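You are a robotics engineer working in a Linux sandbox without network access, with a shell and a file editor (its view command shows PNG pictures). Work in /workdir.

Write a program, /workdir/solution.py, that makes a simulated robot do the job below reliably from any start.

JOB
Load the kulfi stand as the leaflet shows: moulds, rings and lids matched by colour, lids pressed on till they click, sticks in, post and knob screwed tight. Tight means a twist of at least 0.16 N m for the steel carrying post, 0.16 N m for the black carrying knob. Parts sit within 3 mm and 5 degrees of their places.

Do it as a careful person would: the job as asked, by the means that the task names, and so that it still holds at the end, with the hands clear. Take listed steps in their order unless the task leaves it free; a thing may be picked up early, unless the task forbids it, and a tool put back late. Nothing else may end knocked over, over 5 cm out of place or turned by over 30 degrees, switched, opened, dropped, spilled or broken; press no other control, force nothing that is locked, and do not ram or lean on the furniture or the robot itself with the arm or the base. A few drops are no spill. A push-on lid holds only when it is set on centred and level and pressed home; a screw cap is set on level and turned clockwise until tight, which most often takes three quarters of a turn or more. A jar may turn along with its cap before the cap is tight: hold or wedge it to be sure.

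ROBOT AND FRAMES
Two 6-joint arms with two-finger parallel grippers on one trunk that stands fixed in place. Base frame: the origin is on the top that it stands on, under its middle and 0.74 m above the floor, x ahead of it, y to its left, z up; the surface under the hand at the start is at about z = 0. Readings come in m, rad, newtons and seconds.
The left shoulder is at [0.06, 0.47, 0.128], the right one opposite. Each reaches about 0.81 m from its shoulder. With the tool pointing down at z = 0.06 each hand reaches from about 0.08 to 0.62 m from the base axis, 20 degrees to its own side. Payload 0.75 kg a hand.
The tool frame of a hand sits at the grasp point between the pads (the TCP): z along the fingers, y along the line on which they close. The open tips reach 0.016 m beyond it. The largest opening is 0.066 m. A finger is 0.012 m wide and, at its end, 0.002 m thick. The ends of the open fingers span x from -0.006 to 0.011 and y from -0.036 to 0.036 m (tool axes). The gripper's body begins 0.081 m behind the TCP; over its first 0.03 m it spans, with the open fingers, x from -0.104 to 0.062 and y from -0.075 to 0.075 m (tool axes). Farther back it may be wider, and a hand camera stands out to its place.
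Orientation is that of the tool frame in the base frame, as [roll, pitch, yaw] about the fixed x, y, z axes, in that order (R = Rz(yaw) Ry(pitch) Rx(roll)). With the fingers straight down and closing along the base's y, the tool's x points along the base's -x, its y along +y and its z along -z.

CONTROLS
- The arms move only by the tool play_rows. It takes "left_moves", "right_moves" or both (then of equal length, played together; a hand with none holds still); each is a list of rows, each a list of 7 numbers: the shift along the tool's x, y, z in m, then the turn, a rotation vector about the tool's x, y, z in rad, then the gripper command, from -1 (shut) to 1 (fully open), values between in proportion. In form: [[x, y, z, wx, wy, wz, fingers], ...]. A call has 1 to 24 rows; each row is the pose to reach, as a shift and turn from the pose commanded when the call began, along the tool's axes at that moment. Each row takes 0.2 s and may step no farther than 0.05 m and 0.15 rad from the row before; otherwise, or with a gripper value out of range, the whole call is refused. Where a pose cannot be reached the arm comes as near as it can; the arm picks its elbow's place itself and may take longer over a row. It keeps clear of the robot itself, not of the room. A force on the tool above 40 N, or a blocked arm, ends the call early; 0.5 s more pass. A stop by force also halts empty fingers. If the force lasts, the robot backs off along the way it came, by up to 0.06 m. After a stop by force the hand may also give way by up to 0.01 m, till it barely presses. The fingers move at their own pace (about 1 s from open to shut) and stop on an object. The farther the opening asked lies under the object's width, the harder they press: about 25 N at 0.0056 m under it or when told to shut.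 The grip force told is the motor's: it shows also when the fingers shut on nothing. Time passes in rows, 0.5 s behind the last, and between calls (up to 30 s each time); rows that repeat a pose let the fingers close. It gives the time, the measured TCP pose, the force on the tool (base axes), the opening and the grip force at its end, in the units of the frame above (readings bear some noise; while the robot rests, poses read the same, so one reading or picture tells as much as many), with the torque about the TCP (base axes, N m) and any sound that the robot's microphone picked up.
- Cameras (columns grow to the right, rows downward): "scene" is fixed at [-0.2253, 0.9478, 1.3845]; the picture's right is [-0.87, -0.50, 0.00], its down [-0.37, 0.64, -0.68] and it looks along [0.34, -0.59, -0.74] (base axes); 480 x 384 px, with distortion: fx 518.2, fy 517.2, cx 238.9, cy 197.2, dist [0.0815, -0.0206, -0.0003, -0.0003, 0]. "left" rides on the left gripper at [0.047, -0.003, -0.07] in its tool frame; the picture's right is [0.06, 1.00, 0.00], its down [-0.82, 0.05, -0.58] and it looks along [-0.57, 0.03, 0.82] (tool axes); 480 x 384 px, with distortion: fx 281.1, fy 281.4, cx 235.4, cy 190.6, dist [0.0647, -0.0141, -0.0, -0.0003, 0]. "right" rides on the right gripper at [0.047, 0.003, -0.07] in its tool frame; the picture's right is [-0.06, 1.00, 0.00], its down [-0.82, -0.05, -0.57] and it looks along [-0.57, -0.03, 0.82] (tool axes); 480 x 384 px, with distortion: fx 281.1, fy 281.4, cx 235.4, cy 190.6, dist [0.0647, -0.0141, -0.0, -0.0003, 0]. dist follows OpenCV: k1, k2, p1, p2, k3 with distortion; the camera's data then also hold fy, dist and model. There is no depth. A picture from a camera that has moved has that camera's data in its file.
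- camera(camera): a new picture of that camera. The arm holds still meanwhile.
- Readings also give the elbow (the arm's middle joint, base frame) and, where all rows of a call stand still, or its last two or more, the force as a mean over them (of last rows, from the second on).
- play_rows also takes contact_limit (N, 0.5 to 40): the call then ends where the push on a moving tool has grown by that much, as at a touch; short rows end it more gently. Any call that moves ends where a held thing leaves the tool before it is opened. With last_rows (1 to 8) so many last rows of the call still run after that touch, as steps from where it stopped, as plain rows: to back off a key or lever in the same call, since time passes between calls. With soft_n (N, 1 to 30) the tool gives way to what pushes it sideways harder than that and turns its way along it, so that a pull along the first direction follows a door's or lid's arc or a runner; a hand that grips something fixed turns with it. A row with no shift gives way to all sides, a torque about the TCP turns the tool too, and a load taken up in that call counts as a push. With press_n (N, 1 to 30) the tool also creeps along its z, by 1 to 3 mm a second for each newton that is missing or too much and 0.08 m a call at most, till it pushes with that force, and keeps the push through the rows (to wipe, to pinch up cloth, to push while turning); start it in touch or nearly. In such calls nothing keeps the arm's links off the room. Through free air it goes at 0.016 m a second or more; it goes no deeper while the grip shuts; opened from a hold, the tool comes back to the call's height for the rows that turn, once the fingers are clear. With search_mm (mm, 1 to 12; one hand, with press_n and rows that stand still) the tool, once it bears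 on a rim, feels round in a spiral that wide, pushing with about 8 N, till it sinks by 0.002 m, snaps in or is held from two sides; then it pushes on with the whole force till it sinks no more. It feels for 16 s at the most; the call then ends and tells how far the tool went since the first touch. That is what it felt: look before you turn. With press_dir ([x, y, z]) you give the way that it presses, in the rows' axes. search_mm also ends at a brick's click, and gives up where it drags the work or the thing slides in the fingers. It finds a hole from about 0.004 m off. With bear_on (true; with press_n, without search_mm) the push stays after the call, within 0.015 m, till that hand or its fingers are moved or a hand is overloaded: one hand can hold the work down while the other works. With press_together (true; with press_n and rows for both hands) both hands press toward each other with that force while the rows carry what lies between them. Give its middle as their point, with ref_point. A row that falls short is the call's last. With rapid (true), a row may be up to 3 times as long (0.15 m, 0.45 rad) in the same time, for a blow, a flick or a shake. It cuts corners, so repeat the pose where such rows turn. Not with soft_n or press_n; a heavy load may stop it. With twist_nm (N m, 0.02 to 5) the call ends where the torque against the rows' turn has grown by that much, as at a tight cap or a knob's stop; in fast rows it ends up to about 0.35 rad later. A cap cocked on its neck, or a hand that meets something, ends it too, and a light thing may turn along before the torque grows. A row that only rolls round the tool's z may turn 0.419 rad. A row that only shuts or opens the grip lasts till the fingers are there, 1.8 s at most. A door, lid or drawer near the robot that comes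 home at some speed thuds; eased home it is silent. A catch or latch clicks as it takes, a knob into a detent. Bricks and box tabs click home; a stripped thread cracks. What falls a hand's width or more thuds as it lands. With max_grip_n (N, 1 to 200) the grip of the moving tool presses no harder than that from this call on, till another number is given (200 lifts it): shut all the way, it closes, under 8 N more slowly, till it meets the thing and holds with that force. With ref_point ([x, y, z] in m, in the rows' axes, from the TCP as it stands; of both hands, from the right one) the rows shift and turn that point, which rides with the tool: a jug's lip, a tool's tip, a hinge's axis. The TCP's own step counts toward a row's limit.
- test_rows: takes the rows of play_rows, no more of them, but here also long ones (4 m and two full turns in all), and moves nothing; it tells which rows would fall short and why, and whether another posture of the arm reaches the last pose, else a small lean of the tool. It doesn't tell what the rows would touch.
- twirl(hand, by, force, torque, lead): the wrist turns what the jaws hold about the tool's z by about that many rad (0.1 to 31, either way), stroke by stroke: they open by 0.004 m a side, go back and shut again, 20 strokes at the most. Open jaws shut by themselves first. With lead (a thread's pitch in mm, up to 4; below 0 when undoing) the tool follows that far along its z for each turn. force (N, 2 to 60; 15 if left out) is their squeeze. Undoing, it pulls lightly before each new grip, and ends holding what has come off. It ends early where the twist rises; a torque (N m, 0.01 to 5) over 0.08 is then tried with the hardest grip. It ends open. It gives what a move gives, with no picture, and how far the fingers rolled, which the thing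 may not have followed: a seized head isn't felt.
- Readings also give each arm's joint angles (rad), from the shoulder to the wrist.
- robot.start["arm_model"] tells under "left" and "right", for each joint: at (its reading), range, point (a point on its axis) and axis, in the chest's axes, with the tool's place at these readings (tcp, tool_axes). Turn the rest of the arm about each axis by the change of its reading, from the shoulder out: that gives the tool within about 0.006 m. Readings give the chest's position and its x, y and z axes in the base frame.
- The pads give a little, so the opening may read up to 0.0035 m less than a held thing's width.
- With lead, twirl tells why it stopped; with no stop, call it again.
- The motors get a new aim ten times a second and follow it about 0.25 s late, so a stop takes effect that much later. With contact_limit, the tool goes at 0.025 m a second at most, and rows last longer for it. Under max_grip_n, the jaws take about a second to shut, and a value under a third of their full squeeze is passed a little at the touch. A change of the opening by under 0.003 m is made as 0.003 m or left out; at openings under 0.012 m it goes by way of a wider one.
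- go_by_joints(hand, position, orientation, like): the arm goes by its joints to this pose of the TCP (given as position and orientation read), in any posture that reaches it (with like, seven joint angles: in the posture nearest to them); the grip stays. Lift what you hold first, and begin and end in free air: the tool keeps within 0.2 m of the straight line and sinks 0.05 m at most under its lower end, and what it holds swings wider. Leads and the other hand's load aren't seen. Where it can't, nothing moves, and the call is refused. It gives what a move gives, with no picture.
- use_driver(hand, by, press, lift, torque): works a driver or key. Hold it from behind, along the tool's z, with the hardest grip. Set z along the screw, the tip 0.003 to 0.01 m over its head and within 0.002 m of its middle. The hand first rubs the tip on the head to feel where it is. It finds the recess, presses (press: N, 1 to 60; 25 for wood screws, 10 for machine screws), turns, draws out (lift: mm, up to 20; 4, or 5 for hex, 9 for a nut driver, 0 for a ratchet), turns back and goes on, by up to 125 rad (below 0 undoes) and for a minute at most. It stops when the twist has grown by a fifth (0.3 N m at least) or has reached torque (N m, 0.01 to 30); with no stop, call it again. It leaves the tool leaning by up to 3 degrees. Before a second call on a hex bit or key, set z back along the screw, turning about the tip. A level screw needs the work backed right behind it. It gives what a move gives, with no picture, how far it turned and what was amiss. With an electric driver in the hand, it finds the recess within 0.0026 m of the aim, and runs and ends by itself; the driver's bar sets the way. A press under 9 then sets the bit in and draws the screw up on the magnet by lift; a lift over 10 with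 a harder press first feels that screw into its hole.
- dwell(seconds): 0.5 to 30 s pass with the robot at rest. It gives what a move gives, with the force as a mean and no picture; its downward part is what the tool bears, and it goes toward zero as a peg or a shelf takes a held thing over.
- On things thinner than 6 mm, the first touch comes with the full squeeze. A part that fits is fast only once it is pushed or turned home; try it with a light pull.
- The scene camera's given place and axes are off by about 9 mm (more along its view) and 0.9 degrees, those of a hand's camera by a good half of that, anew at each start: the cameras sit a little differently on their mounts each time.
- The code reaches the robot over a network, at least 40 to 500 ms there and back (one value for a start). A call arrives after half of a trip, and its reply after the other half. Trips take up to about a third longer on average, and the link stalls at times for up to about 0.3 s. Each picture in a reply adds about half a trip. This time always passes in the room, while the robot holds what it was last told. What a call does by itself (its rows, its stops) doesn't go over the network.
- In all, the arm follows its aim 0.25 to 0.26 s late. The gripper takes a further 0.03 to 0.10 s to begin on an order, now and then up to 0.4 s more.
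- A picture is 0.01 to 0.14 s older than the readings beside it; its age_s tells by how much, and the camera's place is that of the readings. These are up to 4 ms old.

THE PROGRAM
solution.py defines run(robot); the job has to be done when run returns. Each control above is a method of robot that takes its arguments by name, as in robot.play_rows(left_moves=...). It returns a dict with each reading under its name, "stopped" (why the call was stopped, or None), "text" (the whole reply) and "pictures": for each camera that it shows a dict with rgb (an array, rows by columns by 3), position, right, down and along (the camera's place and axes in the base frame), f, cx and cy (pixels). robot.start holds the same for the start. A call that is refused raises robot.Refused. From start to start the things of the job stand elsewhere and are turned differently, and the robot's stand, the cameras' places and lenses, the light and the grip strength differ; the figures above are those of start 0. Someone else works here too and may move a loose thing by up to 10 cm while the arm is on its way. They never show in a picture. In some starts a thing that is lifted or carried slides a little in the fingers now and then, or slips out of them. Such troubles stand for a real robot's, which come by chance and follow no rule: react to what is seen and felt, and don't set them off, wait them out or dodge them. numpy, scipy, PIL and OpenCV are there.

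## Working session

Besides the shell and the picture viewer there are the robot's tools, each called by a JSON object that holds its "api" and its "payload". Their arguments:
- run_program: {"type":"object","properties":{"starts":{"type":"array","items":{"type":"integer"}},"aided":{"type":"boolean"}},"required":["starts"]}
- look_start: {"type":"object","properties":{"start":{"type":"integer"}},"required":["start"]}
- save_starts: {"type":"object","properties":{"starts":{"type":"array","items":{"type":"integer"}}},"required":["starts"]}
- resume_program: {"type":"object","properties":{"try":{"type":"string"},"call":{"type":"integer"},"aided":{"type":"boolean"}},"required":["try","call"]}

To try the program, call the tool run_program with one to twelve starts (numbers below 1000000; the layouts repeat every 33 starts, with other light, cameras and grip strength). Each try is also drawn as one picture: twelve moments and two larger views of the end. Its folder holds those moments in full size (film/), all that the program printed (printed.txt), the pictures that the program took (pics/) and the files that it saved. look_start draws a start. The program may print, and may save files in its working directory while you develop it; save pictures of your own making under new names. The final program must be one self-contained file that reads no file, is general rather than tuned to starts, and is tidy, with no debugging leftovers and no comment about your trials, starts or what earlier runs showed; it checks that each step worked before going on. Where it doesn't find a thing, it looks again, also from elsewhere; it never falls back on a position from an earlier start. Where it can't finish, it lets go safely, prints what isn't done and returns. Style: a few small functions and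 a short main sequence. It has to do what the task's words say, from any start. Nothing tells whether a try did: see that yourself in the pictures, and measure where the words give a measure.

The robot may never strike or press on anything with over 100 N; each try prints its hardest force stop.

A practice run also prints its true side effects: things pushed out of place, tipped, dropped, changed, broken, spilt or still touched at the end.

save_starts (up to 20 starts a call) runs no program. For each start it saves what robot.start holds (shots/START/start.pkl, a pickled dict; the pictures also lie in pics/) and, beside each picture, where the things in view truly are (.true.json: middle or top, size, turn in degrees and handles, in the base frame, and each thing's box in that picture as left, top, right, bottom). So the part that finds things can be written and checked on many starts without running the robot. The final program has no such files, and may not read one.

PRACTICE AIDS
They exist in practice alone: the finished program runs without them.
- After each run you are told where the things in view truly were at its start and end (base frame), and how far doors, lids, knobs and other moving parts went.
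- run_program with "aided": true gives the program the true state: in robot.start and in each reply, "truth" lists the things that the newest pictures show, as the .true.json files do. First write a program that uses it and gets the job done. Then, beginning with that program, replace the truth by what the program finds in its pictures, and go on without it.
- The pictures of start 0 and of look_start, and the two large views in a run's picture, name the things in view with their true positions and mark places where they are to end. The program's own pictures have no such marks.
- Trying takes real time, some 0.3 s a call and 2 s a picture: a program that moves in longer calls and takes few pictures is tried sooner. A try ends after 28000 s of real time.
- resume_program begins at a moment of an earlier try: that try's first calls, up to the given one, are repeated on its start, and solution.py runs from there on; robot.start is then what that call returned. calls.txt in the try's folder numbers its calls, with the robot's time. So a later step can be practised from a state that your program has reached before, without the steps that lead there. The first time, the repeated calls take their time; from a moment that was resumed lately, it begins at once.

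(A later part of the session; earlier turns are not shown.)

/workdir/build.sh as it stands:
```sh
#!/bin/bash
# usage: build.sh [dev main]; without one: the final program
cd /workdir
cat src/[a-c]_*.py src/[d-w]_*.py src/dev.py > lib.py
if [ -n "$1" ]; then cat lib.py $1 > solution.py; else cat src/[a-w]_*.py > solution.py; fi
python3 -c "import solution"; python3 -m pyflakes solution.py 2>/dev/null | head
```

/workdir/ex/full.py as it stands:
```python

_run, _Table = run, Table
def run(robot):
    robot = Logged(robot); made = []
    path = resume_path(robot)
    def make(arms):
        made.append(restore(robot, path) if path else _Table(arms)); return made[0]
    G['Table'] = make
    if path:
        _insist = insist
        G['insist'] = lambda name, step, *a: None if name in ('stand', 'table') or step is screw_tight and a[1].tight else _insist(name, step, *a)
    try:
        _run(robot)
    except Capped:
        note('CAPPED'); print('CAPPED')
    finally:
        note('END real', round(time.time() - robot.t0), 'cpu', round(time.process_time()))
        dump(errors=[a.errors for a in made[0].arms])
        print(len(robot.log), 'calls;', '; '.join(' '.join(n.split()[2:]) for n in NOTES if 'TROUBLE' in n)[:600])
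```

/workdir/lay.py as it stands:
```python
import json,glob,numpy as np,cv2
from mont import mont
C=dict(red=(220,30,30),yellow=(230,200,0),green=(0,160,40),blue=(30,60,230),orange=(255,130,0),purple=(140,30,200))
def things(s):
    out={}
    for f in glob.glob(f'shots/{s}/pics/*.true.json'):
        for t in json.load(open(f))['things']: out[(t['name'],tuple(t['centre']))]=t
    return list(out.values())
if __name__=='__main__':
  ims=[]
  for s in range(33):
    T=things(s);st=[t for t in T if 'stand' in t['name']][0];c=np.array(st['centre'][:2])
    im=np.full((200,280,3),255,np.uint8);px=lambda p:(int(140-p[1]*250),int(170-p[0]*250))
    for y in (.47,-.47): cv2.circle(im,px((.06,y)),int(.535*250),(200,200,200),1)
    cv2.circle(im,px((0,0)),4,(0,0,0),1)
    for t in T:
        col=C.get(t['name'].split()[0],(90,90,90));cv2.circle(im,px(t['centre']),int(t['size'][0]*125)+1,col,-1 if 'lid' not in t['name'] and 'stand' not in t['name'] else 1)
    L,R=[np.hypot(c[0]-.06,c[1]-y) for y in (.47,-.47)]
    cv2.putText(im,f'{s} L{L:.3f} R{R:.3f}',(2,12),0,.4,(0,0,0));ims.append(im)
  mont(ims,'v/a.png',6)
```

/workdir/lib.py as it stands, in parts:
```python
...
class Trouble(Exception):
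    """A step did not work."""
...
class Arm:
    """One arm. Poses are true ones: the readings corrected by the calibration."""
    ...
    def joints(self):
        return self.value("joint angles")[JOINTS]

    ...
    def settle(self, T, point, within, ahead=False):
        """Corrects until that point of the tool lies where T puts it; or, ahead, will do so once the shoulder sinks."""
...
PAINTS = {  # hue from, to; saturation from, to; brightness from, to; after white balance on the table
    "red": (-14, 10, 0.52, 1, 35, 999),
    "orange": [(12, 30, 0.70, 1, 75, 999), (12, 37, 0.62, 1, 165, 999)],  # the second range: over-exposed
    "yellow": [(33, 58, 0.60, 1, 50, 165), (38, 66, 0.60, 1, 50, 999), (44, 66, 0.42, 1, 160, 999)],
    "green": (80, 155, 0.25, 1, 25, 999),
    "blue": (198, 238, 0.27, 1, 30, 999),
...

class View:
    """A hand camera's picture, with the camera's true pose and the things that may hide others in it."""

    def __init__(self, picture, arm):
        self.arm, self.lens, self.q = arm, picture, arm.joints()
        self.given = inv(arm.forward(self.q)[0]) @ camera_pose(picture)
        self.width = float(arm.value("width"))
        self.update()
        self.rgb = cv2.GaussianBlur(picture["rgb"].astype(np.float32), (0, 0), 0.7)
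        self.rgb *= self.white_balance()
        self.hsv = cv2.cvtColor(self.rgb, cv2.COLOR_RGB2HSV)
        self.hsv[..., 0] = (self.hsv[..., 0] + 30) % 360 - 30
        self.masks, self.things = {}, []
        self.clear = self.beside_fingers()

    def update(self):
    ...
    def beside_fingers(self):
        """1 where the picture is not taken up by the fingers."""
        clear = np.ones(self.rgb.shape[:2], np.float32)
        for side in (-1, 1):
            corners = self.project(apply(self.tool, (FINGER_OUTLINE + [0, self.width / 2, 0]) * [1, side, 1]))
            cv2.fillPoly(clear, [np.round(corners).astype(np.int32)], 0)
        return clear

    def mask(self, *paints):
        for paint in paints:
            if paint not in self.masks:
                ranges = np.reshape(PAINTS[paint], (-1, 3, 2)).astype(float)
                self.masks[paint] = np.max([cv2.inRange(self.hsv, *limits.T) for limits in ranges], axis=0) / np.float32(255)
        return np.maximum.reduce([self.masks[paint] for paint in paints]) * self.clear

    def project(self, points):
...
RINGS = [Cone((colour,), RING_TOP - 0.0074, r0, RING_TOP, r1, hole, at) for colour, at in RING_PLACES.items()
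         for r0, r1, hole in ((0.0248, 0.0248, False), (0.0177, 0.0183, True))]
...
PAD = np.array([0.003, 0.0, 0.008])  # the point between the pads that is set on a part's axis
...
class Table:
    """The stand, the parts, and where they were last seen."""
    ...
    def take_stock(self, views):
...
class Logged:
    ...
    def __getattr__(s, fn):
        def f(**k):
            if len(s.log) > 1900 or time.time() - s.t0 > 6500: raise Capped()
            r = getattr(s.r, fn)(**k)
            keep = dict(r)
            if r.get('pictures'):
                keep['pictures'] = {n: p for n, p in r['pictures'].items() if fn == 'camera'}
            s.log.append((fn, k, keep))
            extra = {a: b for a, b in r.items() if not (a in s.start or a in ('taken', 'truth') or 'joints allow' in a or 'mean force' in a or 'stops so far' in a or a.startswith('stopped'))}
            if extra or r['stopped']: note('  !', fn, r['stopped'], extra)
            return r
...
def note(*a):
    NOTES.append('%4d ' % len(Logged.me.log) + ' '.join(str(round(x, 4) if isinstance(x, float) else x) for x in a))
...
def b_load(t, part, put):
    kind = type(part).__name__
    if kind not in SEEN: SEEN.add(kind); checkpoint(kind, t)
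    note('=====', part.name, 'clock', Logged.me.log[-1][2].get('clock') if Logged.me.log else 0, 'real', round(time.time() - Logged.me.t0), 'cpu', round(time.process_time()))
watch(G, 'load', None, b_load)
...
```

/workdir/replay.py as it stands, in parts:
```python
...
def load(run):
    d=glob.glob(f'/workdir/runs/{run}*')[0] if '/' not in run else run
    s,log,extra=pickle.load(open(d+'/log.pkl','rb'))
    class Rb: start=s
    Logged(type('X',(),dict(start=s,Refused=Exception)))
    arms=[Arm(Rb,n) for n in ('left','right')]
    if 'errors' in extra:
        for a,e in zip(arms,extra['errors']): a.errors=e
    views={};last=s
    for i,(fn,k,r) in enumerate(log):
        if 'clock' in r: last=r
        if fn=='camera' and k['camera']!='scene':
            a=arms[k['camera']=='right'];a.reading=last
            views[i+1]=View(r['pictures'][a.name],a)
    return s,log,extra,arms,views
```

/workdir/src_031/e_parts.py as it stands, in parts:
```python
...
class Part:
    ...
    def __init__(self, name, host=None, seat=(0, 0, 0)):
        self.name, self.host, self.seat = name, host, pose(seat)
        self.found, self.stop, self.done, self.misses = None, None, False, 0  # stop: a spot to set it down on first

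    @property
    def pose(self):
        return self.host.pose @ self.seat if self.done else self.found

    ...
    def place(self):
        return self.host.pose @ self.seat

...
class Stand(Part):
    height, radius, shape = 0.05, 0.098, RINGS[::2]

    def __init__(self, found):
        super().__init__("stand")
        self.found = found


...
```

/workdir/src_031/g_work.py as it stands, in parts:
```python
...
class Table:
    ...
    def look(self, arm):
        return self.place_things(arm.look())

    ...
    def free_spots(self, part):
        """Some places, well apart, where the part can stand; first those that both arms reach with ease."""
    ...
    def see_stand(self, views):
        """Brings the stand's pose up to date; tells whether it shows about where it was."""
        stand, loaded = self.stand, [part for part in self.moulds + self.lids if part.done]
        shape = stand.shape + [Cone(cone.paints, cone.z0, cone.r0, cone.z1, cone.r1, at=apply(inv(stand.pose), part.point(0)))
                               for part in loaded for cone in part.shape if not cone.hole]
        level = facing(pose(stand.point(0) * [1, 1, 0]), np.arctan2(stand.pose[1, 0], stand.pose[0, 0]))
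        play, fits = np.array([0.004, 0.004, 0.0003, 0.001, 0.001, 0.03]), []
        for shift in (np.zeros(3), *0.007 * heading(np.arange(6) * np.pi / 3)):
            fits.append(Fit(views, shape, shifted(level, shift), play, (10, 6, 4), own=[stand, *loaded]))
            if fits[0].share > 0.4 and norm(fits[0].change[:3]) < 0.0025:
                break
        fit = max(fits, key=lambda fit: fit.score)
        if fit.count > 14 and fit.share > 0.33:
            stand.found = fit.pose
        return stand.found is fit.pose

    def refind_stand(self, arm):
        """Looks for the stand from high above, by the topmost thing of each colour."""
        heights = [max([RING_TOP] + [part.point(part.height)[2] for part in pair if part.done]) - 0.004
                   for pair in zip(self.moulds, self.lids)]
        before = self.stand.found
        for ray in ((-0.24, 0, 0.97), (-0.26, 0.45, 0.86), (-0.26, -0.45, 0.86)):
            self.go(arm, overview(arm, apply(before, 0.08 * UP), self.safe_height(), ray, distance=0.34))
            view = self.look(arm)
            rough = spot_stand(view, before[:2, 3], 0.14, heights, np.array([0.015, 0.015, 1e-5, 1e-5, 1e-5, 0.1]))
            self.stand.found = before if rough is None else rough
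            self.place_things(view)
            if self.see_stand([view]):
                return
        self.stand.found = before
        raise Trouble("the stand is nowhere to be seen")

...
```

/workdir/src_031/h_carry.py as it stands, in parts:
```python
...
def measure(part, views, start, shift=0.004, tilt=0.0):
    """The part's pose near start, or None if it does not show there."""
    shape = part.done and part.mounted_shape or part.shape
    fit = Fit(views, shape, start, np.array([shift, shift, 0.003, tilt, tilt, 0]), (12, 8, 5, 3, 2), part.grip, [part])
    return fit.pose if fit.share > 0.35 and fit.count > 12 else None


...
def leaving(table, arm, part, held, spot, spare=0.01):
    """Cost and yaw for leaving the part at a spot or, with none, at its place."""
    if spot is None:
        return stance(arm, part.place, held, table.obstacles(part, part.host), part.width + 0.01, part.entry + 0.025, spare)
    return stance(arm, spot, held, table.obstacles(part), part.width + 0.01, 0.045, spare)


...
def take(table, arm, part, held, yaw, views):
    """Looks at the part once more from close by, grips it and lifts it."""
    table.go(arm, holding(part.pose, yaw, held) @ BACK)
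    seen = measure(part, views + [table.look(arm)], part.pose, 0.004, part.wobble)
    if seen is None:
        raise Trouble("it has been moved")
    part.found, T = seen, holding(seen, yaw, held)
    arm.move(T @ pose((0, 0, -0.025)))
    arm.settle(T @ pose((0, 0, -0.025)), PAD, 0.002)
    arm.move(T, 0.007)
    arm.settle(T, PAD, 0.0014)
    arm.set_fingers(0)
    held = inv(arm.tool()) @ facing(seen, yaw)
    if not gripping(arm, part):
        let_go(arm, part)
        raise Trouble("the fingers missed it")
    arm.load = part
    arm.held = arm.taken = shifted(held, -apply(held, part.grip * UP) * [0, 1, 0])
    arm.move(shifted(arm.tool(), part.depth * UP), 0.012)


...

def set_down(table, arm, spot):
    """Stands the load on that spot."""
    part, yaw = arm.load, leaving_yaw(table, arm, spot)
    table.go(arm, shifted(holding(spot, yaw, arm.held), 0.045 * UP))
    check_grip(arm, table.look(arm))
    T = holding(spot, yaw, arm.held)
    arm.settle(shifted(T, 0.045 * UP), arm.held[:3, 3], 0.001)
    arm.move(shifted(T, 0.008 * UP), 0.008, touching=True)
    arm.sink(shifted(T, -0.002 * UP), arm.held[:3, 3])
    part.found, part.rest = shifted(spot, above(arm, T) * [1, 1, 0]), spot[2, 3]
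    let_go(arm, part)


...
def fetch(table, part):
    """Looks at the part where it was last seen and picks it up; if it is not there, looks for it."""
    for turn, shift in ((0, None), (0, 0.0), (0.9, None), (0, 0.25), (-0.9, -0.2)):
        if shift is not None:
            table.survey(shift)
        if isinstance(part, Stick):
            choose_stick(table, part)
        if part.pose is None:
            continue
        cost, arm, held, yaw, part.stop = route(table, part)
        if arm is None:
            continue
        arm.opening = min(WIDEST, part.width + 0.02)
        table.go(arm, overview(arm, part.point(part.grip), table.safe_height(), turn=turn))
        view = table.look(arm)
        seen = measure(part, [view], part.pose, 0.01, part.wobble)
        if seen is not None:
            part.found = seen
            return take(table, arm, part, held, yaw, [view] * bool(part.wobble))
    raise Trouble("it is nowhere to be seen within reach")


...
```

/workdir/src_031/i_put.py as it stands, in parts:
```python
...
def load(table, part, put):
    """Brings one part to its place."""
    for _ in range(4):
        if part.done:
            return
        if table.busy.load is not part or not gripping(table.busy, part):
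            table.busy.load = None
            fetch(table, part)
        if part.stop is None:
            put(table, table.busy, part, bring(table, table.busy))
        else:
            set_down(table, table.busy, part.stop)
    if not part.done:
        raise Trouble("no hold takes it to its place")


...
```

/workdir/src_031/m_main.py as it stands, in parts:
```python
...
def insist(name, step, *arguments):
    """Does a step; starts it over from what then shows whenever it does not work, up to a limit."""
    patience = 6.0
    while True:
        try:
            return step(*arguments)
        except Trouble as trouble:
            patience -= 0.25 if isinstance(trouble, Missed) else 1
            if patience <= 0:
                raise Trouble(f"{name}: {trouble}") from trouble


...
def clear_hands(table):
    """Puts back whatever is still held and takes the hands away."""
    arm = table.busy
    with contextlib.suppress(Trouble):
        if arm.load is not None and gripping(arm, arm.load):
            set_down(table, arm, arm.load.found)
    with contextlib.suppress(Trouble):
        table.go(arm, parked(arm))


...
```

```bash
cd /workdir && cat > sub.py <<'EOF'
def sub(f,a,b):
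    s=open('/workdir/src/'+f).read(); assert s.count(a)==1,(f,a,s.count(a)); open('/workdir/src/'+f,'w').write(s.replace(a,b))
EOF
python3 - <<'EOF'
from sub import sub
sub('e_parts.py','''    height, radius, shape = 0.05, 0.098, RINGS[::2]
''','''    height, radius, shape = 0.05, 0.098, RINGS[::2]
    just_found = False  # if so, a view that shows next to nothing of it raises no doubt
''')
sub('g_work.py','''        return stand.found is fit.pose
''','''        return stand.found is fit.pose or stand.just_found and fit.score > -8
''')
sub('g_work.py','''        before = self.stand.found
        for ray''','''        before, self.stand.just_found = self.stand.found, False
        for ray''')
sub('g_work.py','''            if self.see_stand([view]):
                return
''','''            if self.see_stand([view]):
                self.stand.just_found = True
                return
''')
sub('h_carry.py','''if it is not there, looks for it."""
''','''if it is not there, looks for it."""
    table.stand.just_found = False
''')
sub('h_carry.py','''    arm.settle(T @ pose((0, 0, -0.025)), PAD, 0.002)
''','''    arm.settle(T @ pose((0, 0, -0.025)), PAD, 0.002)
    if part.height < 0.03 and measure(part, [table.look(arm)], seen) is None:
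        raise Trouble("it has been moved")
''')
sub('h_carry.py','''def set_down(''','''def spare_spot(table, arm):
    """The handiest place to leave the load: a free spot, or where it came from."""
    spots = table.free_spots(arm.load) * arm.load.stands + [arm.load.found]
    return min(spots, key=lambda spot: leaving(table, arm, arm.load, arm.held, spot, -0.003)[0])


def set_down(''')
sub('e_parts.py','''        self.found, self.stop, self.done, self.misses = None, None, False, 0  # stop: a spot to set it down on first
''','''        self.found, self.stop, self.done = None, None, False  # stop: a spot to set it down on first
        self.tries, self.misses = 0, 0
''')
sub('i_put.py','''    """Brings one part to its place."""
''','''    """Brings one part to its place; where that fails time after time, by way of a fresh grip."""
    part.tries += 1
    if part.tries % 5 == 0 and part.stands and table.busy.load is part:
        part.stop = spare_spot(table, table.busy)
''')
sub('m_main.py','set_down(table, arm, arm.load.found)','set_down(table, arm, spare_spot(table, arm))')
sub('m_main.py','patience = 6.0','patience = 7.0')
EOF
./build.sh ex/full.py; grep -n "Mould" runs/031_start260/notes.txt | head -2; sed -n 85,90p runs/031_start260/calls.txt
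```

```text
19:  87 CHECKPOINT Mould
85 151.9 s camera
86 154.7 s play_rows
87 155.0 s camera
88 189.6 s play_rows
89 189.9 s camera
90 194.1 s play_rows
```

```bash
cd /workdir && grep -l "left the tool" runs/*/notes.txt; for f in $(grep -l "left the tool" runs/*/notes.txt); do grep -B4 -A8 "left the tool" $f | cut -c1-200 | sed -e 's/  */ /g'; echo; done; python3 - <<'EOF'
import pickle,numpy as np
from lib import *
s,log,extra=pickle.load(open('runs/031_start249/log.pkl','rb'))
for i in range(232,237):
    fn,k,r=log[i]
    if 'left_position' in r: print(i+1,fn,len(k.get('left_moves',[])),np.array(r['left_position']),r['clock'],r['left_width'],r['stopped'],r.get('heard'))
EOF
for r in runs/02[67]* runs/031*; do [ -f $r/notes.txt ] && awk -v r=$r '/in hand/{ s=$0; sub(/.*\[/,"",s); sub(/\].*/,"",s); n=split(s,a," "); if (a[3]>3.5||a[3]<-3.5) print r, $0}' $r/notes.txt; done | sed -e 's/  */ /g' | cut -c1-150 | head -60
```

```text
runs/017_start4/notes.txt
runs/021_start4/notes.txt
runs/031_start249/notes.txt
 7 [('stand', [0.279, 0.042, 0.034], 179.0, 0, {})]
 11 regrip [-3.0498 0.2547 -0.4589] [('stand', [0.279, 0.042, 0.034], 179.0, 0, {})]
 12 None roll -1.428 lag 28 [ 0.11 -0.04 -0.52] [-8.777 -4.2081 -1.1442] 0.0231
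 13 [('stand', [0.279, 0.042, 0.034], 179.0, 0, {})]
 14 ! play_rows stopped in row 4 (left hand): the held thing left the tool; the commanded pose is now the measured one {}
 14 stopped in row 4 (left hand): the held thing left the tool; the commanded pose is now the measured one roll -0.016 lag 0 [ 0.05 0.07 -0.03] [ 9.6883 -0.4559 0.5739] 0.0
 15 [('stand', [0.283, 0.068, 0.034], -169.0, 0, {})]
 16 None roll 1.372 lag 12 [-0.01 -0.15 -0.03] [14.5043 1.7241 0.5744] 0.0
 17 [('stand', [0.283, 0.068, 0.034], -169.0, 0, {})]
 18 None roll 2.77 lag 14 [ 0.12 0.08 -0.1 ] [25.2452 4.3807 1.2954] 0.0
 19 [('stand', [0.283, 0.068, 0.034], -169.0, 0, {})]
 20 None roll 2.803 lag 7 [-0.11 -0.02 -0.05] [ 8.8895 2.2319 -0.4636] 0.0
 21 [('stand', [0.283, 0.068, 0.034], -169.0, 0, {})]
 25 regrip [-5.4135 -1.5184 1.7465] [('stand', [0.282, 0.06, 0.034], -166.0, 0, {})]

 88 measure green mould 123 0.75 [ 0.1 0.1 0.5 -0. 0. 0. ] [0.388 0.2342 0.0069]
 90 at [ 0.1474 -0.5913 1.8003]
 91 grip 0.0403 23.6
 92 leave 0.0 -0.0
 93 ! play_rows stopped in row 4 (left hand): the held thing left the tool; the commanded pose is now the measured one {}
 93 TROUBLE green mould: the left hand met something or lost its load
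 95 measure green mould 120 0.94 [-0.9 -0.7 -0.2 -0. -0. 0. ] [0.3871 0.2335 0.0067]
 95 plan green mould cost 0.0 lean 0.2 turn -0.0
 97 measure green mould 125 0.76 [-0.2 -0.1 -0.2 -0. 0. -0. ] [0.387 0.2334 0.0065]
 101 at [1.4196 0.2809 0.442 ]
 102 grip 0.0399 24.0
 103 leave 0.0 -0.0
 105 in hand green mould 87 0.77 [ 0.2 -0. 0.4 20.5 -6.8 0. ] w 0.0395

 229 measure blue mould 104 0.6 [ 3.1 -4.7 -5.3 -0. -0. 0. ] [ 0.1361 0.2413 -0.0023]
 231 measure blue mould 101 0.62 [ 0.3 -0.2 0.8 -0. -0. 0. ] [ 0.1364 0.2411 -0.0015]
 233 settle take [ 0.2 -0.2 -0.4]
 234 grip 0.041 30.8
 235 ! play_rows stopped in row 6 (left hand): the held thing left the tool; the commanded pose is now the measured one {}
 235 TROUBLE the left hand met something or lost its load
 235 ===== blue mould clock 415.9 real 1510 cpu 137
 235 plan blue mould 0.243 left lean 0.2 turn -0.0 None
 237 measure blue mould 144 0.83 [2.8 2.2 0.1 0. 0. 0. ] [ 0.1393 0.2433 -0.0014]
 239 measure blue mould 110 0.67 [ 0.4 -0.4 0.1 -0. -0. -0. ] [ 0.1397 0.2429 -0.0012]
 242 settle take [-1.2 0.7 -1.1]
 243 grip 0.0408 30.7
 246 in hand blue mould 9 66 0.69 [-1.3 -0. 1.5 3.6 6.2 -0. ] w 0.0408

233 play_rows 5 [0.134  0.237  0.0834] 411.6 0.0618 None None
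234 play_rows 1 [0.1341 0.2375 0.0822] 413.5 0.041 None None
235 play_rows 6 [0.1339 0.2373 0.1302] 415.9 0.0 stopped in row 6 (left hand): the held thing left the tool; the commanded pose is now the measured one None
236 play_rows 7 [0.1364 0.2301 0.1683] 420.0 0.0613 None None
runs/026_start49 357 in hand orange lid 6 0.19 [ 4.6 -0.4 -15.3 -0.8 2.9 0. ] w 0.0465
runs/026_start67 240 in hand blue lid 18 0.49 [-1.3 0.1 4. -0.4 3.2 -0. ] w 0.0464
runs/026_start67 243 in hand blue lid 17 0.61 [ 0.6 -0.1 -4.7 -0.5 5.8 0. ] w 0.0464
runs/027_start108 104 in hand yellow mould 5 87 0.85 [ 0.5 0.1 -10.9 3.8 24.5 -0. ] w 0.0402
runs/027_start108 179 in hand purple mould 1 86 0.91 [ 1.7 0.1 -3.9 0.5 9.5 0. ] w 0.0393
runs/027_start108 524 in hand yellow mould's stick 8 47 0.77 [-2.1 -0.2 4.6 1.6 3.3 0. ] w 0.0111
runs/027_start116 111 in hand yellow mould 8 74 0.82 [ -1.8 0. 3.6 -13.4 12.6 0. ] w 0.0408
runs/027_start121 314 in hand green lid 1 35 0.95 [ 0.3 -0.2 -3.7 -8.2 2.2 0. ] w 0.047
runs/027_start127 461 in hand yellow mould's stick 8 42 0.71 [-1.8 -0.2 4.8 5.9 8.2 -0. ] w 0.0111
runs/031_start243 557 in hand yellow mould's stick 9 63 0.68 [ 4.5 -0.5 -4.4 -9.4 34.4 0. ] w 0.0111
runs/031_start263 232 in hand orange mould 9 40 0.52 [ -0.4 -0.1 -4.5 -8.4 -24.9 -0. ] w 0.0394
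runs/031_start263 283 in hand green lid 9 29 0.72 [ 0.7 -0.4 -6.6 -6.6 11.4 0. ] w 0.0473
```

```bash
cd /workdir; python3 mock.py 29 && ./build.sh ex/full.py && rm -rf src_032 && cp -r src src_032
```

```text
29 464 calls 3090 rows 33s [0.0, 0.0, 0.0, 0.0] yeL r -0.05 c0.5
```

{"api": "run_program", "payload": {"starts": [293,280,294,264,273,277,281,283,285,286,289,292]}}

```text
start 293: the program ran to its end; ended at 1539 s after 809 calls; force stops 0; side effects: none; picture: runs/032_start293/film.png
truly, at the start (base frame, m): kulfi stand middle [0.285, 0.01, 0.034], turned 115.0 degrees; red kulfi mould middle [0.332, 0.193, 0.054], turned -89.0 degrees; kulfi stick middle [0.367, -0.191, 0.051], turned -76.0 degrees; yellow kulfi mould middle [0.048, 0.217, 0.048], turned 27.0 degrees; kulfi stick middle [0.381, -0.244, 0.051], turned -76.0 degrees; green kulfi mould middle [0.407, 0.194, 0.054], turned -89.0 degrees; kulfi stick middle [0.395, -0.297, 0.051], turned -76.0 degrees; blue kulfi mould middle [0.076, 0.061, 0.048], turned 16.0 degrees; kulfi stick middle [0.426, -0.176, 0.051], turned -76.0 degrees; orange kulfi mould middle [0.239, 0.325, 0.048], turned -19.0 degrees; kulfi stick middle [0.439, -0.229, 0.051], turned -76.0 degrees; purple kulfi mould middle [0.406, 0.274, 0.054], turned -89.0 degrees; kulfi stick middle [0.453, -0.283, 0.051], turned -76.0 degrees; red mould lid middle [0.29, -0.235, 0.007], turned 176.0 degrees; yellow mould lid middle [0.08, -0.33, 0.007], turned 77.0 degrees; green mould lid middle [0.117, -0.189, 0.007], turned -39.0 degrees
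truly, at the end (base frame, m): kulfi stand middle [0.284, 0.013, 0.034], turned 116.0 degrees; red kulfi mould middle [0.255, 0.074, 0.056], turned -108.0 degrees; kulfi stick middle [0.246, -0.043, 0.101], turned -62.0 degrees; yellow kulfi mould middle [0.217, 0.018, 0.056], turned 50.0 degrees; kulfi stick middle [0.314, -0.049, 0.101], turned -49.0 degrees; green kulfi mould middle [0.247, -0.043, 0.056], turned -102.0 degrees; kulfi stick middle [0.323, 0.069, 0.101], turned -38.0 degrees; blue kulfi mould middle [0.314, -0.048, 0.056], turned 92.0 degrees; kulfi stick middle [0.217, 0.018, 0.101], turned -43.0 degrees; orange kulfi mould middle [0.352, 0.008, 0.056], turned -56.0 degrees; kulfi stick middle [0.352, 0.008, 0.101], turned -45.0 degrees; purple kulfi mould middle [0.323, 0.07, 0.056], turned -117.0 degrees; kulfi stick middle [0.256, 0.074, 0.101], turned -31.0 degrees; red mould lid middle [0.255, 0.074, 0.101], turned 167.0 degrees; yellow mould lid middle [0.217, 0.018, 0.101], turned 68.0 degrees; green mould lid middle [0.247, -0.043, 0.101], turned -50.0 degrees
809 calls; it did not go in; it did not go in

start 280: the simulator could not run this start; take another

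start 294: the simulator could not run this start; take another

start 264: the program ran to its end; ended at 1892 s after 1062 calls; force stops 0; side effects: none; picture: runs/032_start264/film.png
truly, at the start (base frame, m): kulfi stand middle [0.343, -0.012, 0.034], turned -90.0 degrees; red kulfi mould middle [0.413, 0.149, 0.054], turned -88.0 degrees; kulfi stick middle [0.489, -0.252, 0.051], turned -113.0 degrees; yellow kulfi mould middle [0.333, 0.28, 0.048], turned 24.0 degrees; kulfi stick middle [0.468, -0.302, 0.051], turned -113.0 degrees; green kulfi mould middle [0.488, 0.153, 0.054], turned -88.0 degrees; kulfi stick middle [0.446, -0.353, 0.051], turned -113.0 degrees; blue kulfi mould middle [0.167, 0.2, 0.048], turned -6.0 degrees; kulfi stick middle [0.545, -0.275, 0.051], turned -113.0 degrees; orange kulfi mould middle [0.41, 0.229, 0.054], turned -88.0 degrees; kulfi stick middle [0.523, -0.326, 0.051], turned -113.0 degrees; purple kulfi mould middle [0.485, 0.232, 0.054], turned -88.0 degrees; kulfi stick middle [0.501, -0.376, 0.051], turned -113.0 degrees; red mould lid middle [0.349, -0.324, 0.007], turned -21.0 degrees; yellow mould lid middle [0.221, -0.396, 0.007], turned -75.0 degrees; green mould lid middle [0.109, -0.129, 0.007], turned -42.0 degrees
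truly, at the end (base frame, m): kulfi stand middle [0.339, -0.014, 0.034], turned -88.0 degrees; red kulfi mould middle [0.34, -0.082, 0.056], turned -91.0 degrees; kulfi stick middle [0.399, -0.045, 0.101], turned -82.0 degrees; yellow kulfi mould middle [0.399, -0.046, 0.056], turned 2.0 degrees; kulfi stick middle [0.336, 0.054, 0.101], turned -73.0 degrees; green kulfi mould middle [0.397, 0.022, 0.056], turned -102.0 degrees; kulfi stick middle [0.397, 0.022, 0.101], turned -70.0 degrees; blue kulfi mould middle [0.336, 0.054, 0.056], turned 9.0 degrees; kulfi stick middle [0.281, -0.051, 0.101], turned -69.0 degrees; orange kulfi mould middle [0.28, 0.018, 0.056], turned -112.0 degrees; kulfi stick middle [0.341, -0.082, 0.101], turned -66.0 degrees; purple kulfi mould middle [0.281, -0.05, 0.056], turned -125.0 degrees; kulfi stick middle [0.28, 0.018, 0.101], turned -59.0 degrees; red mould lid middle [0.34, -0.082, 0.101], turned 7.0 degrees; yellow mould lid middle [0.399, -0.046, 0.101], turned -50.0 degrees; green mould lid middle [0.397, 0.022, 0.101], turned 10.0 degrees
1062 calls; it did not go in; it did not go in; it did not go in; it did not go in; it did not go in; it did not go in; it did not go in; it did not go in; it did not go in

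start 273: the program ran to its end; ended at 2333 s after 1144 calls; force stops 0; side effects: none; picture: runs/032_start273/film.png
truly, at the start (base frame, m): kulfi stand middle [0.419, 0.05, 0.034], turned -95.0 degrees; red kulfi mould middle [0.387, 0.24, 0.054], turned -92.0 degrees; kulfi stick middle [0.454, -0.137, 0.051], turned -93.0 degrees; yellow kulfi mould middle [0.11, 0.227, 0.048], turned 5.0 degrees; kulfi stick middle [0.45, -0.191, 0.051], turned -93.0 degrees; green kulfi mould middle [0.462, 0.237, 0.054], turned -92.0 degrees; kulfi stick middle [0.448, -0.246, 0.051], turned -93.0 degrees; blue kulfi mould middle [0.212, 0.13, 0.048], turned 26.0 degrees; kulfi stick middle [0.513, -0.14, 0.051], turned -93.0 degrees; orange kulfi mould middle [0.39, 0.32, 0.054], turned -92.0 degrees; kulfi stick middle [0.51, -0.195, 0.051], turned -93.0 degrees; purple kulfi mould middle [0.465, 0.317, 0.054], turned -92.0 degrees; kulfi stick middle [0.507, -0.25, 0.051], turned -93.0 degrees; red mould lid middle [0.277, -0.202, 0.007], turned -129.0 degrees; yellow mould lid middle [0.097, -0.259, 0.007], turned 93.0 degrees; green mould lid middle [0.231, -0.022, 0.007], turned 167.0 degrees
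truly, at the end (base frame, m): kulfi stand middle [0.418, 0.051, 0.034], turned -95.0 degrees; red kulfi mould middle [0.412, -0.017, 0.056], turned -75.0 degrees; kulfi stick middle [0.356, 0.022, 0.101], turned -78.0 degrees; yellow kulfi mould middle [0.474, 0.012, 0.056], turned 34.0 degrees; kulfi stick middle [0.48, 0.08, 0.101], turned -89.0 degrees; green kulfi mould middle [0.481, 0.08, 0.056], turned -87.0 degrees; kulfi stick middle [0.425, 0.119, 0.101], turned -82.0 degrees; blue kulfi mould middle [0.424, 0.119, 0.056], turned 48.0 degrees; kulfi stick middle [0.412, -0.018, 0.101], turned -77.0 degrees; orange kulfi mould middle [0.363, 0.091, 0.056], turned -101.0 degrees; kulfi stick middle [0.474, 0.011, 0.101], turned -83.0 degrees; purple kulfi mould middle [0.356, 0.023, 0.056], turned -129.0 degrees; kulfi stick middle [0.363, 0.09, 0.101], turned -64.0 degrees; red mould lid middle [0.412, -0.017, 0.101], turned -128.0 degrees; yellow mould lid middle [0.474, 0.012, 0.101], turned 122.0 degrees; green mould lid middle [0.481, 0.08, 0.101], turned -164.0 degrees
1144 calls; it did not go in; it did not go in; it did not go in; it did not go in; it did not go in

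start 277: the simulator could not run this start; take another

start 281: the simulator could not run this start; take another

start 283: the simulator could not run this start; take another

start 285: the simulator could not run this start; take another

start 286: the simulator could not run this start; take another

start 289: the simulator could not run this start; take another

start 292: the program ran to its end; ended at 1567 s after 860 calls; force stops 0; side effects: none; picture: runs/032_start292/film.png
truly, at the start (base frame, m): kulfi stand middle [0.382, 0.054, 0.034], turned -78.0 degrees; red kulfi mould middle [0.37, 0.245, 0.054], turned -90.0 degrees; kulfi stick middle [0.463, -0.115, 0.051], turned -98.0 degrees; yellow kulfi mould middle [0.165, 0.358, 0.048], turned 67.0 degrees; kulfi stick middle [0.455, -0.169, 0.051], turned -98.0 degrees; green kulfi mould middle [0.445, 0.245, 0.054], turned -90.0 degrees; kulfi stick middle [0.447, -0.223, 0.051], turned -98.0 degrees; blue kulfi mould middle [0.179, 0.262, 0.048], turned 143.0 degrees; kulfi stick middle [0.522, -0.123, 0.051], turned -98.0 degrees; orange kulfi mould middle [0.292, 0.382, 0.048], turned -100.0 degrees; kulfi stick middle [0.514, -0.178, 0.051], turned -98.0 degrees; purple kulfi mould middle [0.445, 0.325, 0.054], turned -90.0 degrees; kulfi stick middle [0.506, -0.232, 0.051], turned -98.0 degrees; red mould lid middle [0.353, -0.245, 0.007], turned 173.0 degrees; yellow mould lid middle [0.218, -0.314, 0.007], turned -175.0 degrees; green mould lid middle [0.165, -0.014, 0.007], turned -72.0 degrees
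truly, at the end (base frame, m): kulfi stand middle [0.38, 0.055, 0.034], turned -78.0 degrees; red kulfi mould middle [0.393, -0.011, 0.056], turned -109.0 degrees; kulfi stick middle [0.393, -0.012, 0.101], turned -87.0 degrees; yellow kulfi mould middle [0.444, 0.034, 0.056], turned 64.0 degrees; kulfi stick middle [0.444, 0.034, 0.101], turned -86.0 degrees; green kulfi mould middle [0.431, 0.1, 0.056], turned -108.0 degrees; kulfi stick middle [0.431, 0.1, 0.101], turned -93.0 degrees; blue kulfi mould middle [0.366, 0.122, 0.056], turned 154.0 degrees; kulfi stick middle [0.328, 0.01, 0.101], turned -63.0 degrees; orange kulfi mould middle [0.315, 0.077, 0.056], turned -135.0 degrees; kulfi stick middle [0.315, 0.077, 0.101], turned -72.0 degrees; purple kulfi mould middle [0.329, 0.009, 0.056], turned -131.0 degrees; kulfi stick middle [0.366, 0.122, 0.101], turned -59.0 degrees; red mould lid middle [0.393, -0.011, 0.101], turned -172.0 degrees; yellow mould lid middle [0.444, 0.034, 0.101], turned -114.0 degrees; green mould lid middle [0.431, 0.1, 0.101], turned -42.0 degrees
860 calls; it did not go in
```

```bash
cd /workdir; ls runs/032_start280 runs/031_start247; tail -3 runs/032_start280/calls.txt runs/032_start294/calls.txt runs/031_start247/calls.txt 2>&1; free -m; nproc; dmesg 2>/dev/null | tail -5; cat /sys/fs/cgroup/memory.max /sys/fs/cgroup/memory.events 2>/dev/null; for r in runs/032*; do [ -f $r/notes.txt ] && grep -h "=====\|END" $r/notes.txt | sed -n '1p;2p;3p;$p'; done
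```

```text
runs/031_start247:
cp_Mould.pkl
pics
printed.txt
solution.py

runs/032_start280:
pics
printed.txt
solution.py
tail: option used in invalid context -- 3
               total        used        free      shared  buff/cache   available
Mem:            3984         369        3422          13         427        3615
Swap:              0           0           0
2
  87 ===== yellow mould clock None real 754 cpu 65
 109 ===== yellow mould clock 202.3 real 794 cpu 67
 122 ===== red mould clock None real 816 cpu 71
1062 END real 2639 cpu 162
  87 ===== yellow mould clock None real 757 cpu 64
 112 ===== red mould clock None real 806 cpu 68
 136 ===== green mould clock None real 844 cpu 73
1144 END real 3104 cpu 191
  87 ===== red mould clock None real 753 cpu 69
 108 ===== yellow mould clock None real 793 cpu 73
 150 ===== purple mould clock None real 857 cpu 82
 860 END real 2231 cpu 167
  87 ===== blue mould clock None real 762 cpu 69
 110 ===== orange mould clock None real 814 cpu 79
 133 ===== green mould clock None real 850 cpu 83
 809 END real 2167 cpu 148
```

```bash
cd /workdir && ls runs/032_start293/pics | head -12; ls runs/032_start293/pics | wc -l; grep -c camera runs/032_start293/calls.txt; du -sh runs/032_start293/*; python3 - <<'EOF'
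import pickle,numpy as np,cv2,glob
s,log,extra=pickle.load(open('runs/032_start293/log.pkl','rb'))
c=[(i+1,r['pictures']) for i,(fn,k,r) in enumerate(log) if fn=='camera']
fs=sorted(glob.glob('runs/032_start293/pics/*.png'))
print(len(c),len(fs),c[5][0],fs[5:10])
p=list(c[5][1].values())[0]; print(p.keys(),p['rgb'].dtype)
for f in fs[:14]: print(f,np.abs(cv2.imread(f)[...,::-1].astype(int)-p['rgb']).mean())
EOF
```

```text
000_left.json
000_left.png
000_right.json
000_right.png
000_scene.json
000_scene.png
004_left.json
004_left.png
006_left.json
006_left.png
009_left.json
009_left.png
340
167
20K	runs/032_start293/calls.txt
1.7M	runs/032_start293/cp_Knob.pkl
1.7M	runs/032_start293/cp_Lid.pkl
1.7M	runs/032_start293/cp_Mould.pkl
1.7M	runs/032_start293/cp_Post.pkl
1.7M	runs/032_start293/cp_Stick.pkl
1.7M	runs/032_start293/cp_knob_on.pkl
1.7M	runs/032_start293/cp_post_on.pkl
2.9M	runs/032_start293/film
1.3M	runs/032_start293/film.png
92M	runs/032_start293/log.pkl
28K	runs/032_start293/notes.txt
46M	runs/032_start293/pics
4.0K	runs/032_start293/printed.txt
80K	runs/032_start293/solution.py
167 170 13 ['runs/032_start293/pics/009_left.png', 'runs/032_start293/pics/011_left.png', 'runs/032_start293/pics/014_left.png', 'runs/032_start293/pics/016_left.png', 'runs/032_start293/pics/019_left.png']
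dict_keys(['position', 'right', 'down', 'along', 'f', 'cx', 'cy', 'fy', 'dist', 'model', 'age_s', 'rgb']) uint8
runs/032_start293/pics/000_left.png 34.11382740162037
runs/032_start293/pics/000_right.png 27.263785807291665
runs/032_start293/pics/000_scene.png 51.8797923900463
runs/032_start293/pics/004_left.png 28.866941550925926
runs/032_start293/pics/006_left.png 31.55617042824074
runs/032_start293/pics/009_left.png 33.79520037615741
runs/032_start293/pics/011_left.png 33.82604347511574
runs/032_start293/pics/014_left.png 31.015628616898148
runs/032_start293/pics/016_left.png 0.0
runs/032_start293/pics/019_left.png 33.921381293402774
runs/032_start293/pics/021_left.png 39.25811089409722
runs/032_start293/pics/024_left.png 34.84852068865741
runs/032_start293/pics/026_left.png 25.717060908564815
runs/032_start293/pics/030_right.png 38.23760850694445
```

```bash
cd /workdir && python3 - <<'EOF'
from sub import sub
sub('c_vis.py','''        self.hsv = cv2.cvtColor(self.rgb, cv2.COLOR_RGB2HSV)
        self.hsv[..., 0] = (self.hsv[..., 0] + 30) % 360 - 30
        self.masks, self.things = {}, []
        self.clear = self.beside_fingers()
''','''        self.masks, self.clear, self.things = paint_masks(self.rgb), self.beside_fingers(), []
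''')
sub('c_vis.py','''        for paint in paints:
            if paint not in self.masks:
                ranges = np.reshape(PAINTS[paint], (-1, 3, 2)).astype(float)
                self.masks[paint] = np.max([cv2.inRange(self.hsv, *limits.T) for limits in ranges], axis=0) / np.float32(255)
        return np.maximum.reduce([self.masks[paint] for paint in paints]) * self.clear
''','''        bits = np.bitwise_or.reduce([self.masks[paint] for paint in paints])
        return np.unpackbits(bits, axis=1, count=self.clear.shape[1]) * self.clear
''')
sub('c_vis.py','''class View:''','''def paint_masks(rgb):
    """Where each paint shows, packed into bits."""
    hsv, masks = cv2.cvtColor(rgb, cv2.COLOR_RGB2HSV), {}
    hsv[..., 0] = (hsv[..., 0] + 30) % 360 - 30
    for paint, ranges in PAINTS.items():
        shows = [cv2.inRange(hsv, *limits.T) for limits in np.reshape(ranges, (-1, 3, 2)).astype(float)]
        masks[paint] = np.packbits(np.any(shows, axis=0), axis=1)
    return masks


class View:''')
sub('c_vis.py','''self.arm, self.lens, self.q = arm, picture, arm.joints()''','''self.arm, self.lens, self.q = arm, {key: picture[key] for key in ("f", "fy", "cx", "cy", "dist")}, arm.joints()''')
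sub('dev.py','''{n: p for n, p in r['pictures'].items() if fn == 'camera'}''','''{n: dict(p, rgb=None) for n, p in r['pictures'].items() if fn == 'camera'}''')
sub('dev.py',"""note('END real', round(time.time() - robot.t0), 'cpu', round(time.process_time()))""" ,"") if 0 else None
s=open('replay.py').read()
s=s.replace("    views={};last=s\n","    views={};last=s\n    files=sorted([f for f in glob.glob(d+'/pics/*.png') if not f.split('/')[-1].startswith('000_')],key=lambda f:int(f.split('/')[-1].split('_')[0]))[::-1]\n")
s=s.replace("            views[i+1]=View(r['pictures'][a.name],a)\n","            p=r['pictures'][a.name]; f=files.pop() if files else None\n            if p['rgb'] is None: p['rgb']=cv2.imread(f)[...,::-1].copy()\n            views[i+1]=View(p,a); views[i+1].lens=p\n")
open('replay.py','w').write(s)
s=open('ex/full.py').read()
s=s.replace("'cpu', round(time.process_time()))","'cpu', round(time.process_time()), 'MB', __import__('resource').getrusage(0).ru_maxrss // 1024)")
open('ex/full.py','w').write(s)
EOF
./build.sh ex/full.py; python3 - <<'EOF'
import resource,time
from lib import *
print(resource.getrusage(0).ru_maxrss//1024)
s=pickle.load(open('shots/0/start.pkl','rb'))
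class R: start=s
Logged(type('X',(),dict(start=s,Refused=Exception)))
arms=[Arm(R,n) for n in ('left','right')]
t=time.time(); vs=[View(s['pictures']['left'],arms[0]) for i in range(22)]; print(time.time()-t,resource.getrusage(0).ru_maxrss//1024, vs[0].mask('red','blue').dtype, vs[0].mask('table').mean())
T=Table(arms); T.stand.found=pose((.3,0,0)); T.take_stock(vs); print(time.time()-t,resource.getrusage(0).ru_maxrss//1024)
EOF
for r in 264 273; do echo == $r; grep "=====\|TROUBLE\|sink\|SET DOWN\|plan" runs/032_start$r/notes.txt | grep -B2 -A1 "TROUBLE" | cut -c1-130 | sed -e 's/  */ /g'; done
```

```text
90
0.5322744846343994 169 float32 0.2422309
16.54905915260315 192
== 264
 106 sink [0. 1.9 6.5] z 15.9 [-1.9 4.9 0.9]
 107 sink [-0.1 2. 6.7] z 14.6 [ 0.2 3.4 -0.4]
 109 TROUBLE it did not go in
 109 ===== yellow mould clock 202.3 real 794 cpu 67
--
 291 sink [-1. 1.9 6.6] z 104.4 [2.2 4.8 7.9]
 292 sink [-0.4 2.3 8.2] z 104.6 [0.6 1.4 7.2]
 294 TROUBLE it did not go in
 294 ===== blue lid clock 497.5 real 1063 cpu 94
 302 sink [-1. 0.7 6.5] z 104.4 [-2.2 -3.9 3.7]
 303 sink [0. 1.7 7.8] z 104.2 [1.9 2.8 9.1]
 305 TROUBLE it did not go in
 305 ===== blue lid clock 513.7 real 1080 cpu 95
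 312 sink [-0.2 2.2 7.2] z 105.1 [-3.5 -6.5 3.4]
 313 sink [0.6 2.9 8.2] z 104.5 [-4.7 -9.7 4.1]
 315 TROUBLE it did not go in
 315 ===== blue lid clock 528.7 real 1095 cpu 96
--
 417 sink [-0.4 -1.1 6. ] z 103.9 [-2.5 -4.7 5.5]
 418 sink [ 0.3 -0.5 7.1] z 103.5 [-1. -2.4 6.4]
 420 TROUBLE it did not go in
 420 ===== purple lid clock 689.4 real 1253 cpu 103
--
 529 sink [-0.3 -0.7 5. ] z 103.7 [0.2 0.4 2.3]
 530 sink [-0.9 -1.4 5.4] z 102.6 [-1.1 -2. -0.2]
 532 TROUBLE it did not go in
 532 ===== orange mould's stick clock 866.0 real 1434 cpu 114
--
 617 sink [ 2.1 -3.2 6.5] z 71.1 [ 1. -1.1 4.2]
 618 sink [ 2.5 -3.8 7.9] z 71.0 [-2.8 5.6 3.6]
 620 TROUBLE it did not go in
 620 ===== post clock 1009.1 real 1567 cpu 124
 631 sink [ 0.4 -2.6 6.7] z 71.3 [-2.8 2.6 -1.1]
 632 sink [ 0.6 -2.4 7.6] z 70.7 [-1.6 1.7 1.3]
 634 TROUBLE it did not go in
 634 ===== post clock 1031.8 real 1594 cpu 127
 646 sink [ 2.1 -1.4 4.9] z 69.6 [-4.3 4.3 -0.1]
 647 sink [ 2. -1.3 6.3] z 69.5 [-3.9 7.7 2.5]
 649 TROUBLE it did not go in
 649 ===== post clock 1054.2 real 1621 cpu 131
== 273
 367 sink [ 0.8 -1.8 7.5] z 105.3 [-7.7 9.1 1. ]
 368 sink [ 2.3 -1.9 6.7] z 103.0 [-5.5 6.6 4.7]
 370 TROUBLE it did not go in
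 370 ===== yellow lid clock 715.8 real 1212 cpu 102
 381 sink [ 1. -0.9 3.2] z 101.0 [-5.4 7.4 1.1]
 382 sink [ 1.2 -1.1 4.8] z 101.1 [-3.2 3.9 3.5]
 384 TROUBLE it did not go in
 384 ===== yellow lid clock 738.6 real 1237 cpu 104
--
 509 sink [-0.3 3.7 9.9] z 108.5 [-3.4 -4.2 4. ]
 510 sink [ 0.9 5.2 11.4] z 108.5 [-4.9 -6.8 4.3]
 512 TROUBLE it did not go in
 512 ===== green mould's stick clock 980.1 real 1483 cpu 129
 521 sink [0.9 2.4 9.9] z 108.5 [-5.2 -7.3 2.1]
 522 sink [ 1.6 4. 11.7] z 108.7 [-5.2 -6.8 3.6]
 524 TROUBLE it did not go in
 524 ===== green mould's stick clock 1004.3 real 1509 cpu 133
--
 851 sink [ 1.1 -1. 4.1] z 172.7 [-4.9 7.7 0.5]
 852 sink [ 0.9 -0.9 5.2] z 172.3 [-8.3 9.5 2.4]
 854 TROUBLE it did not go in
 854 ===== knob clock 1690.7 real 2243 cpu 170
```

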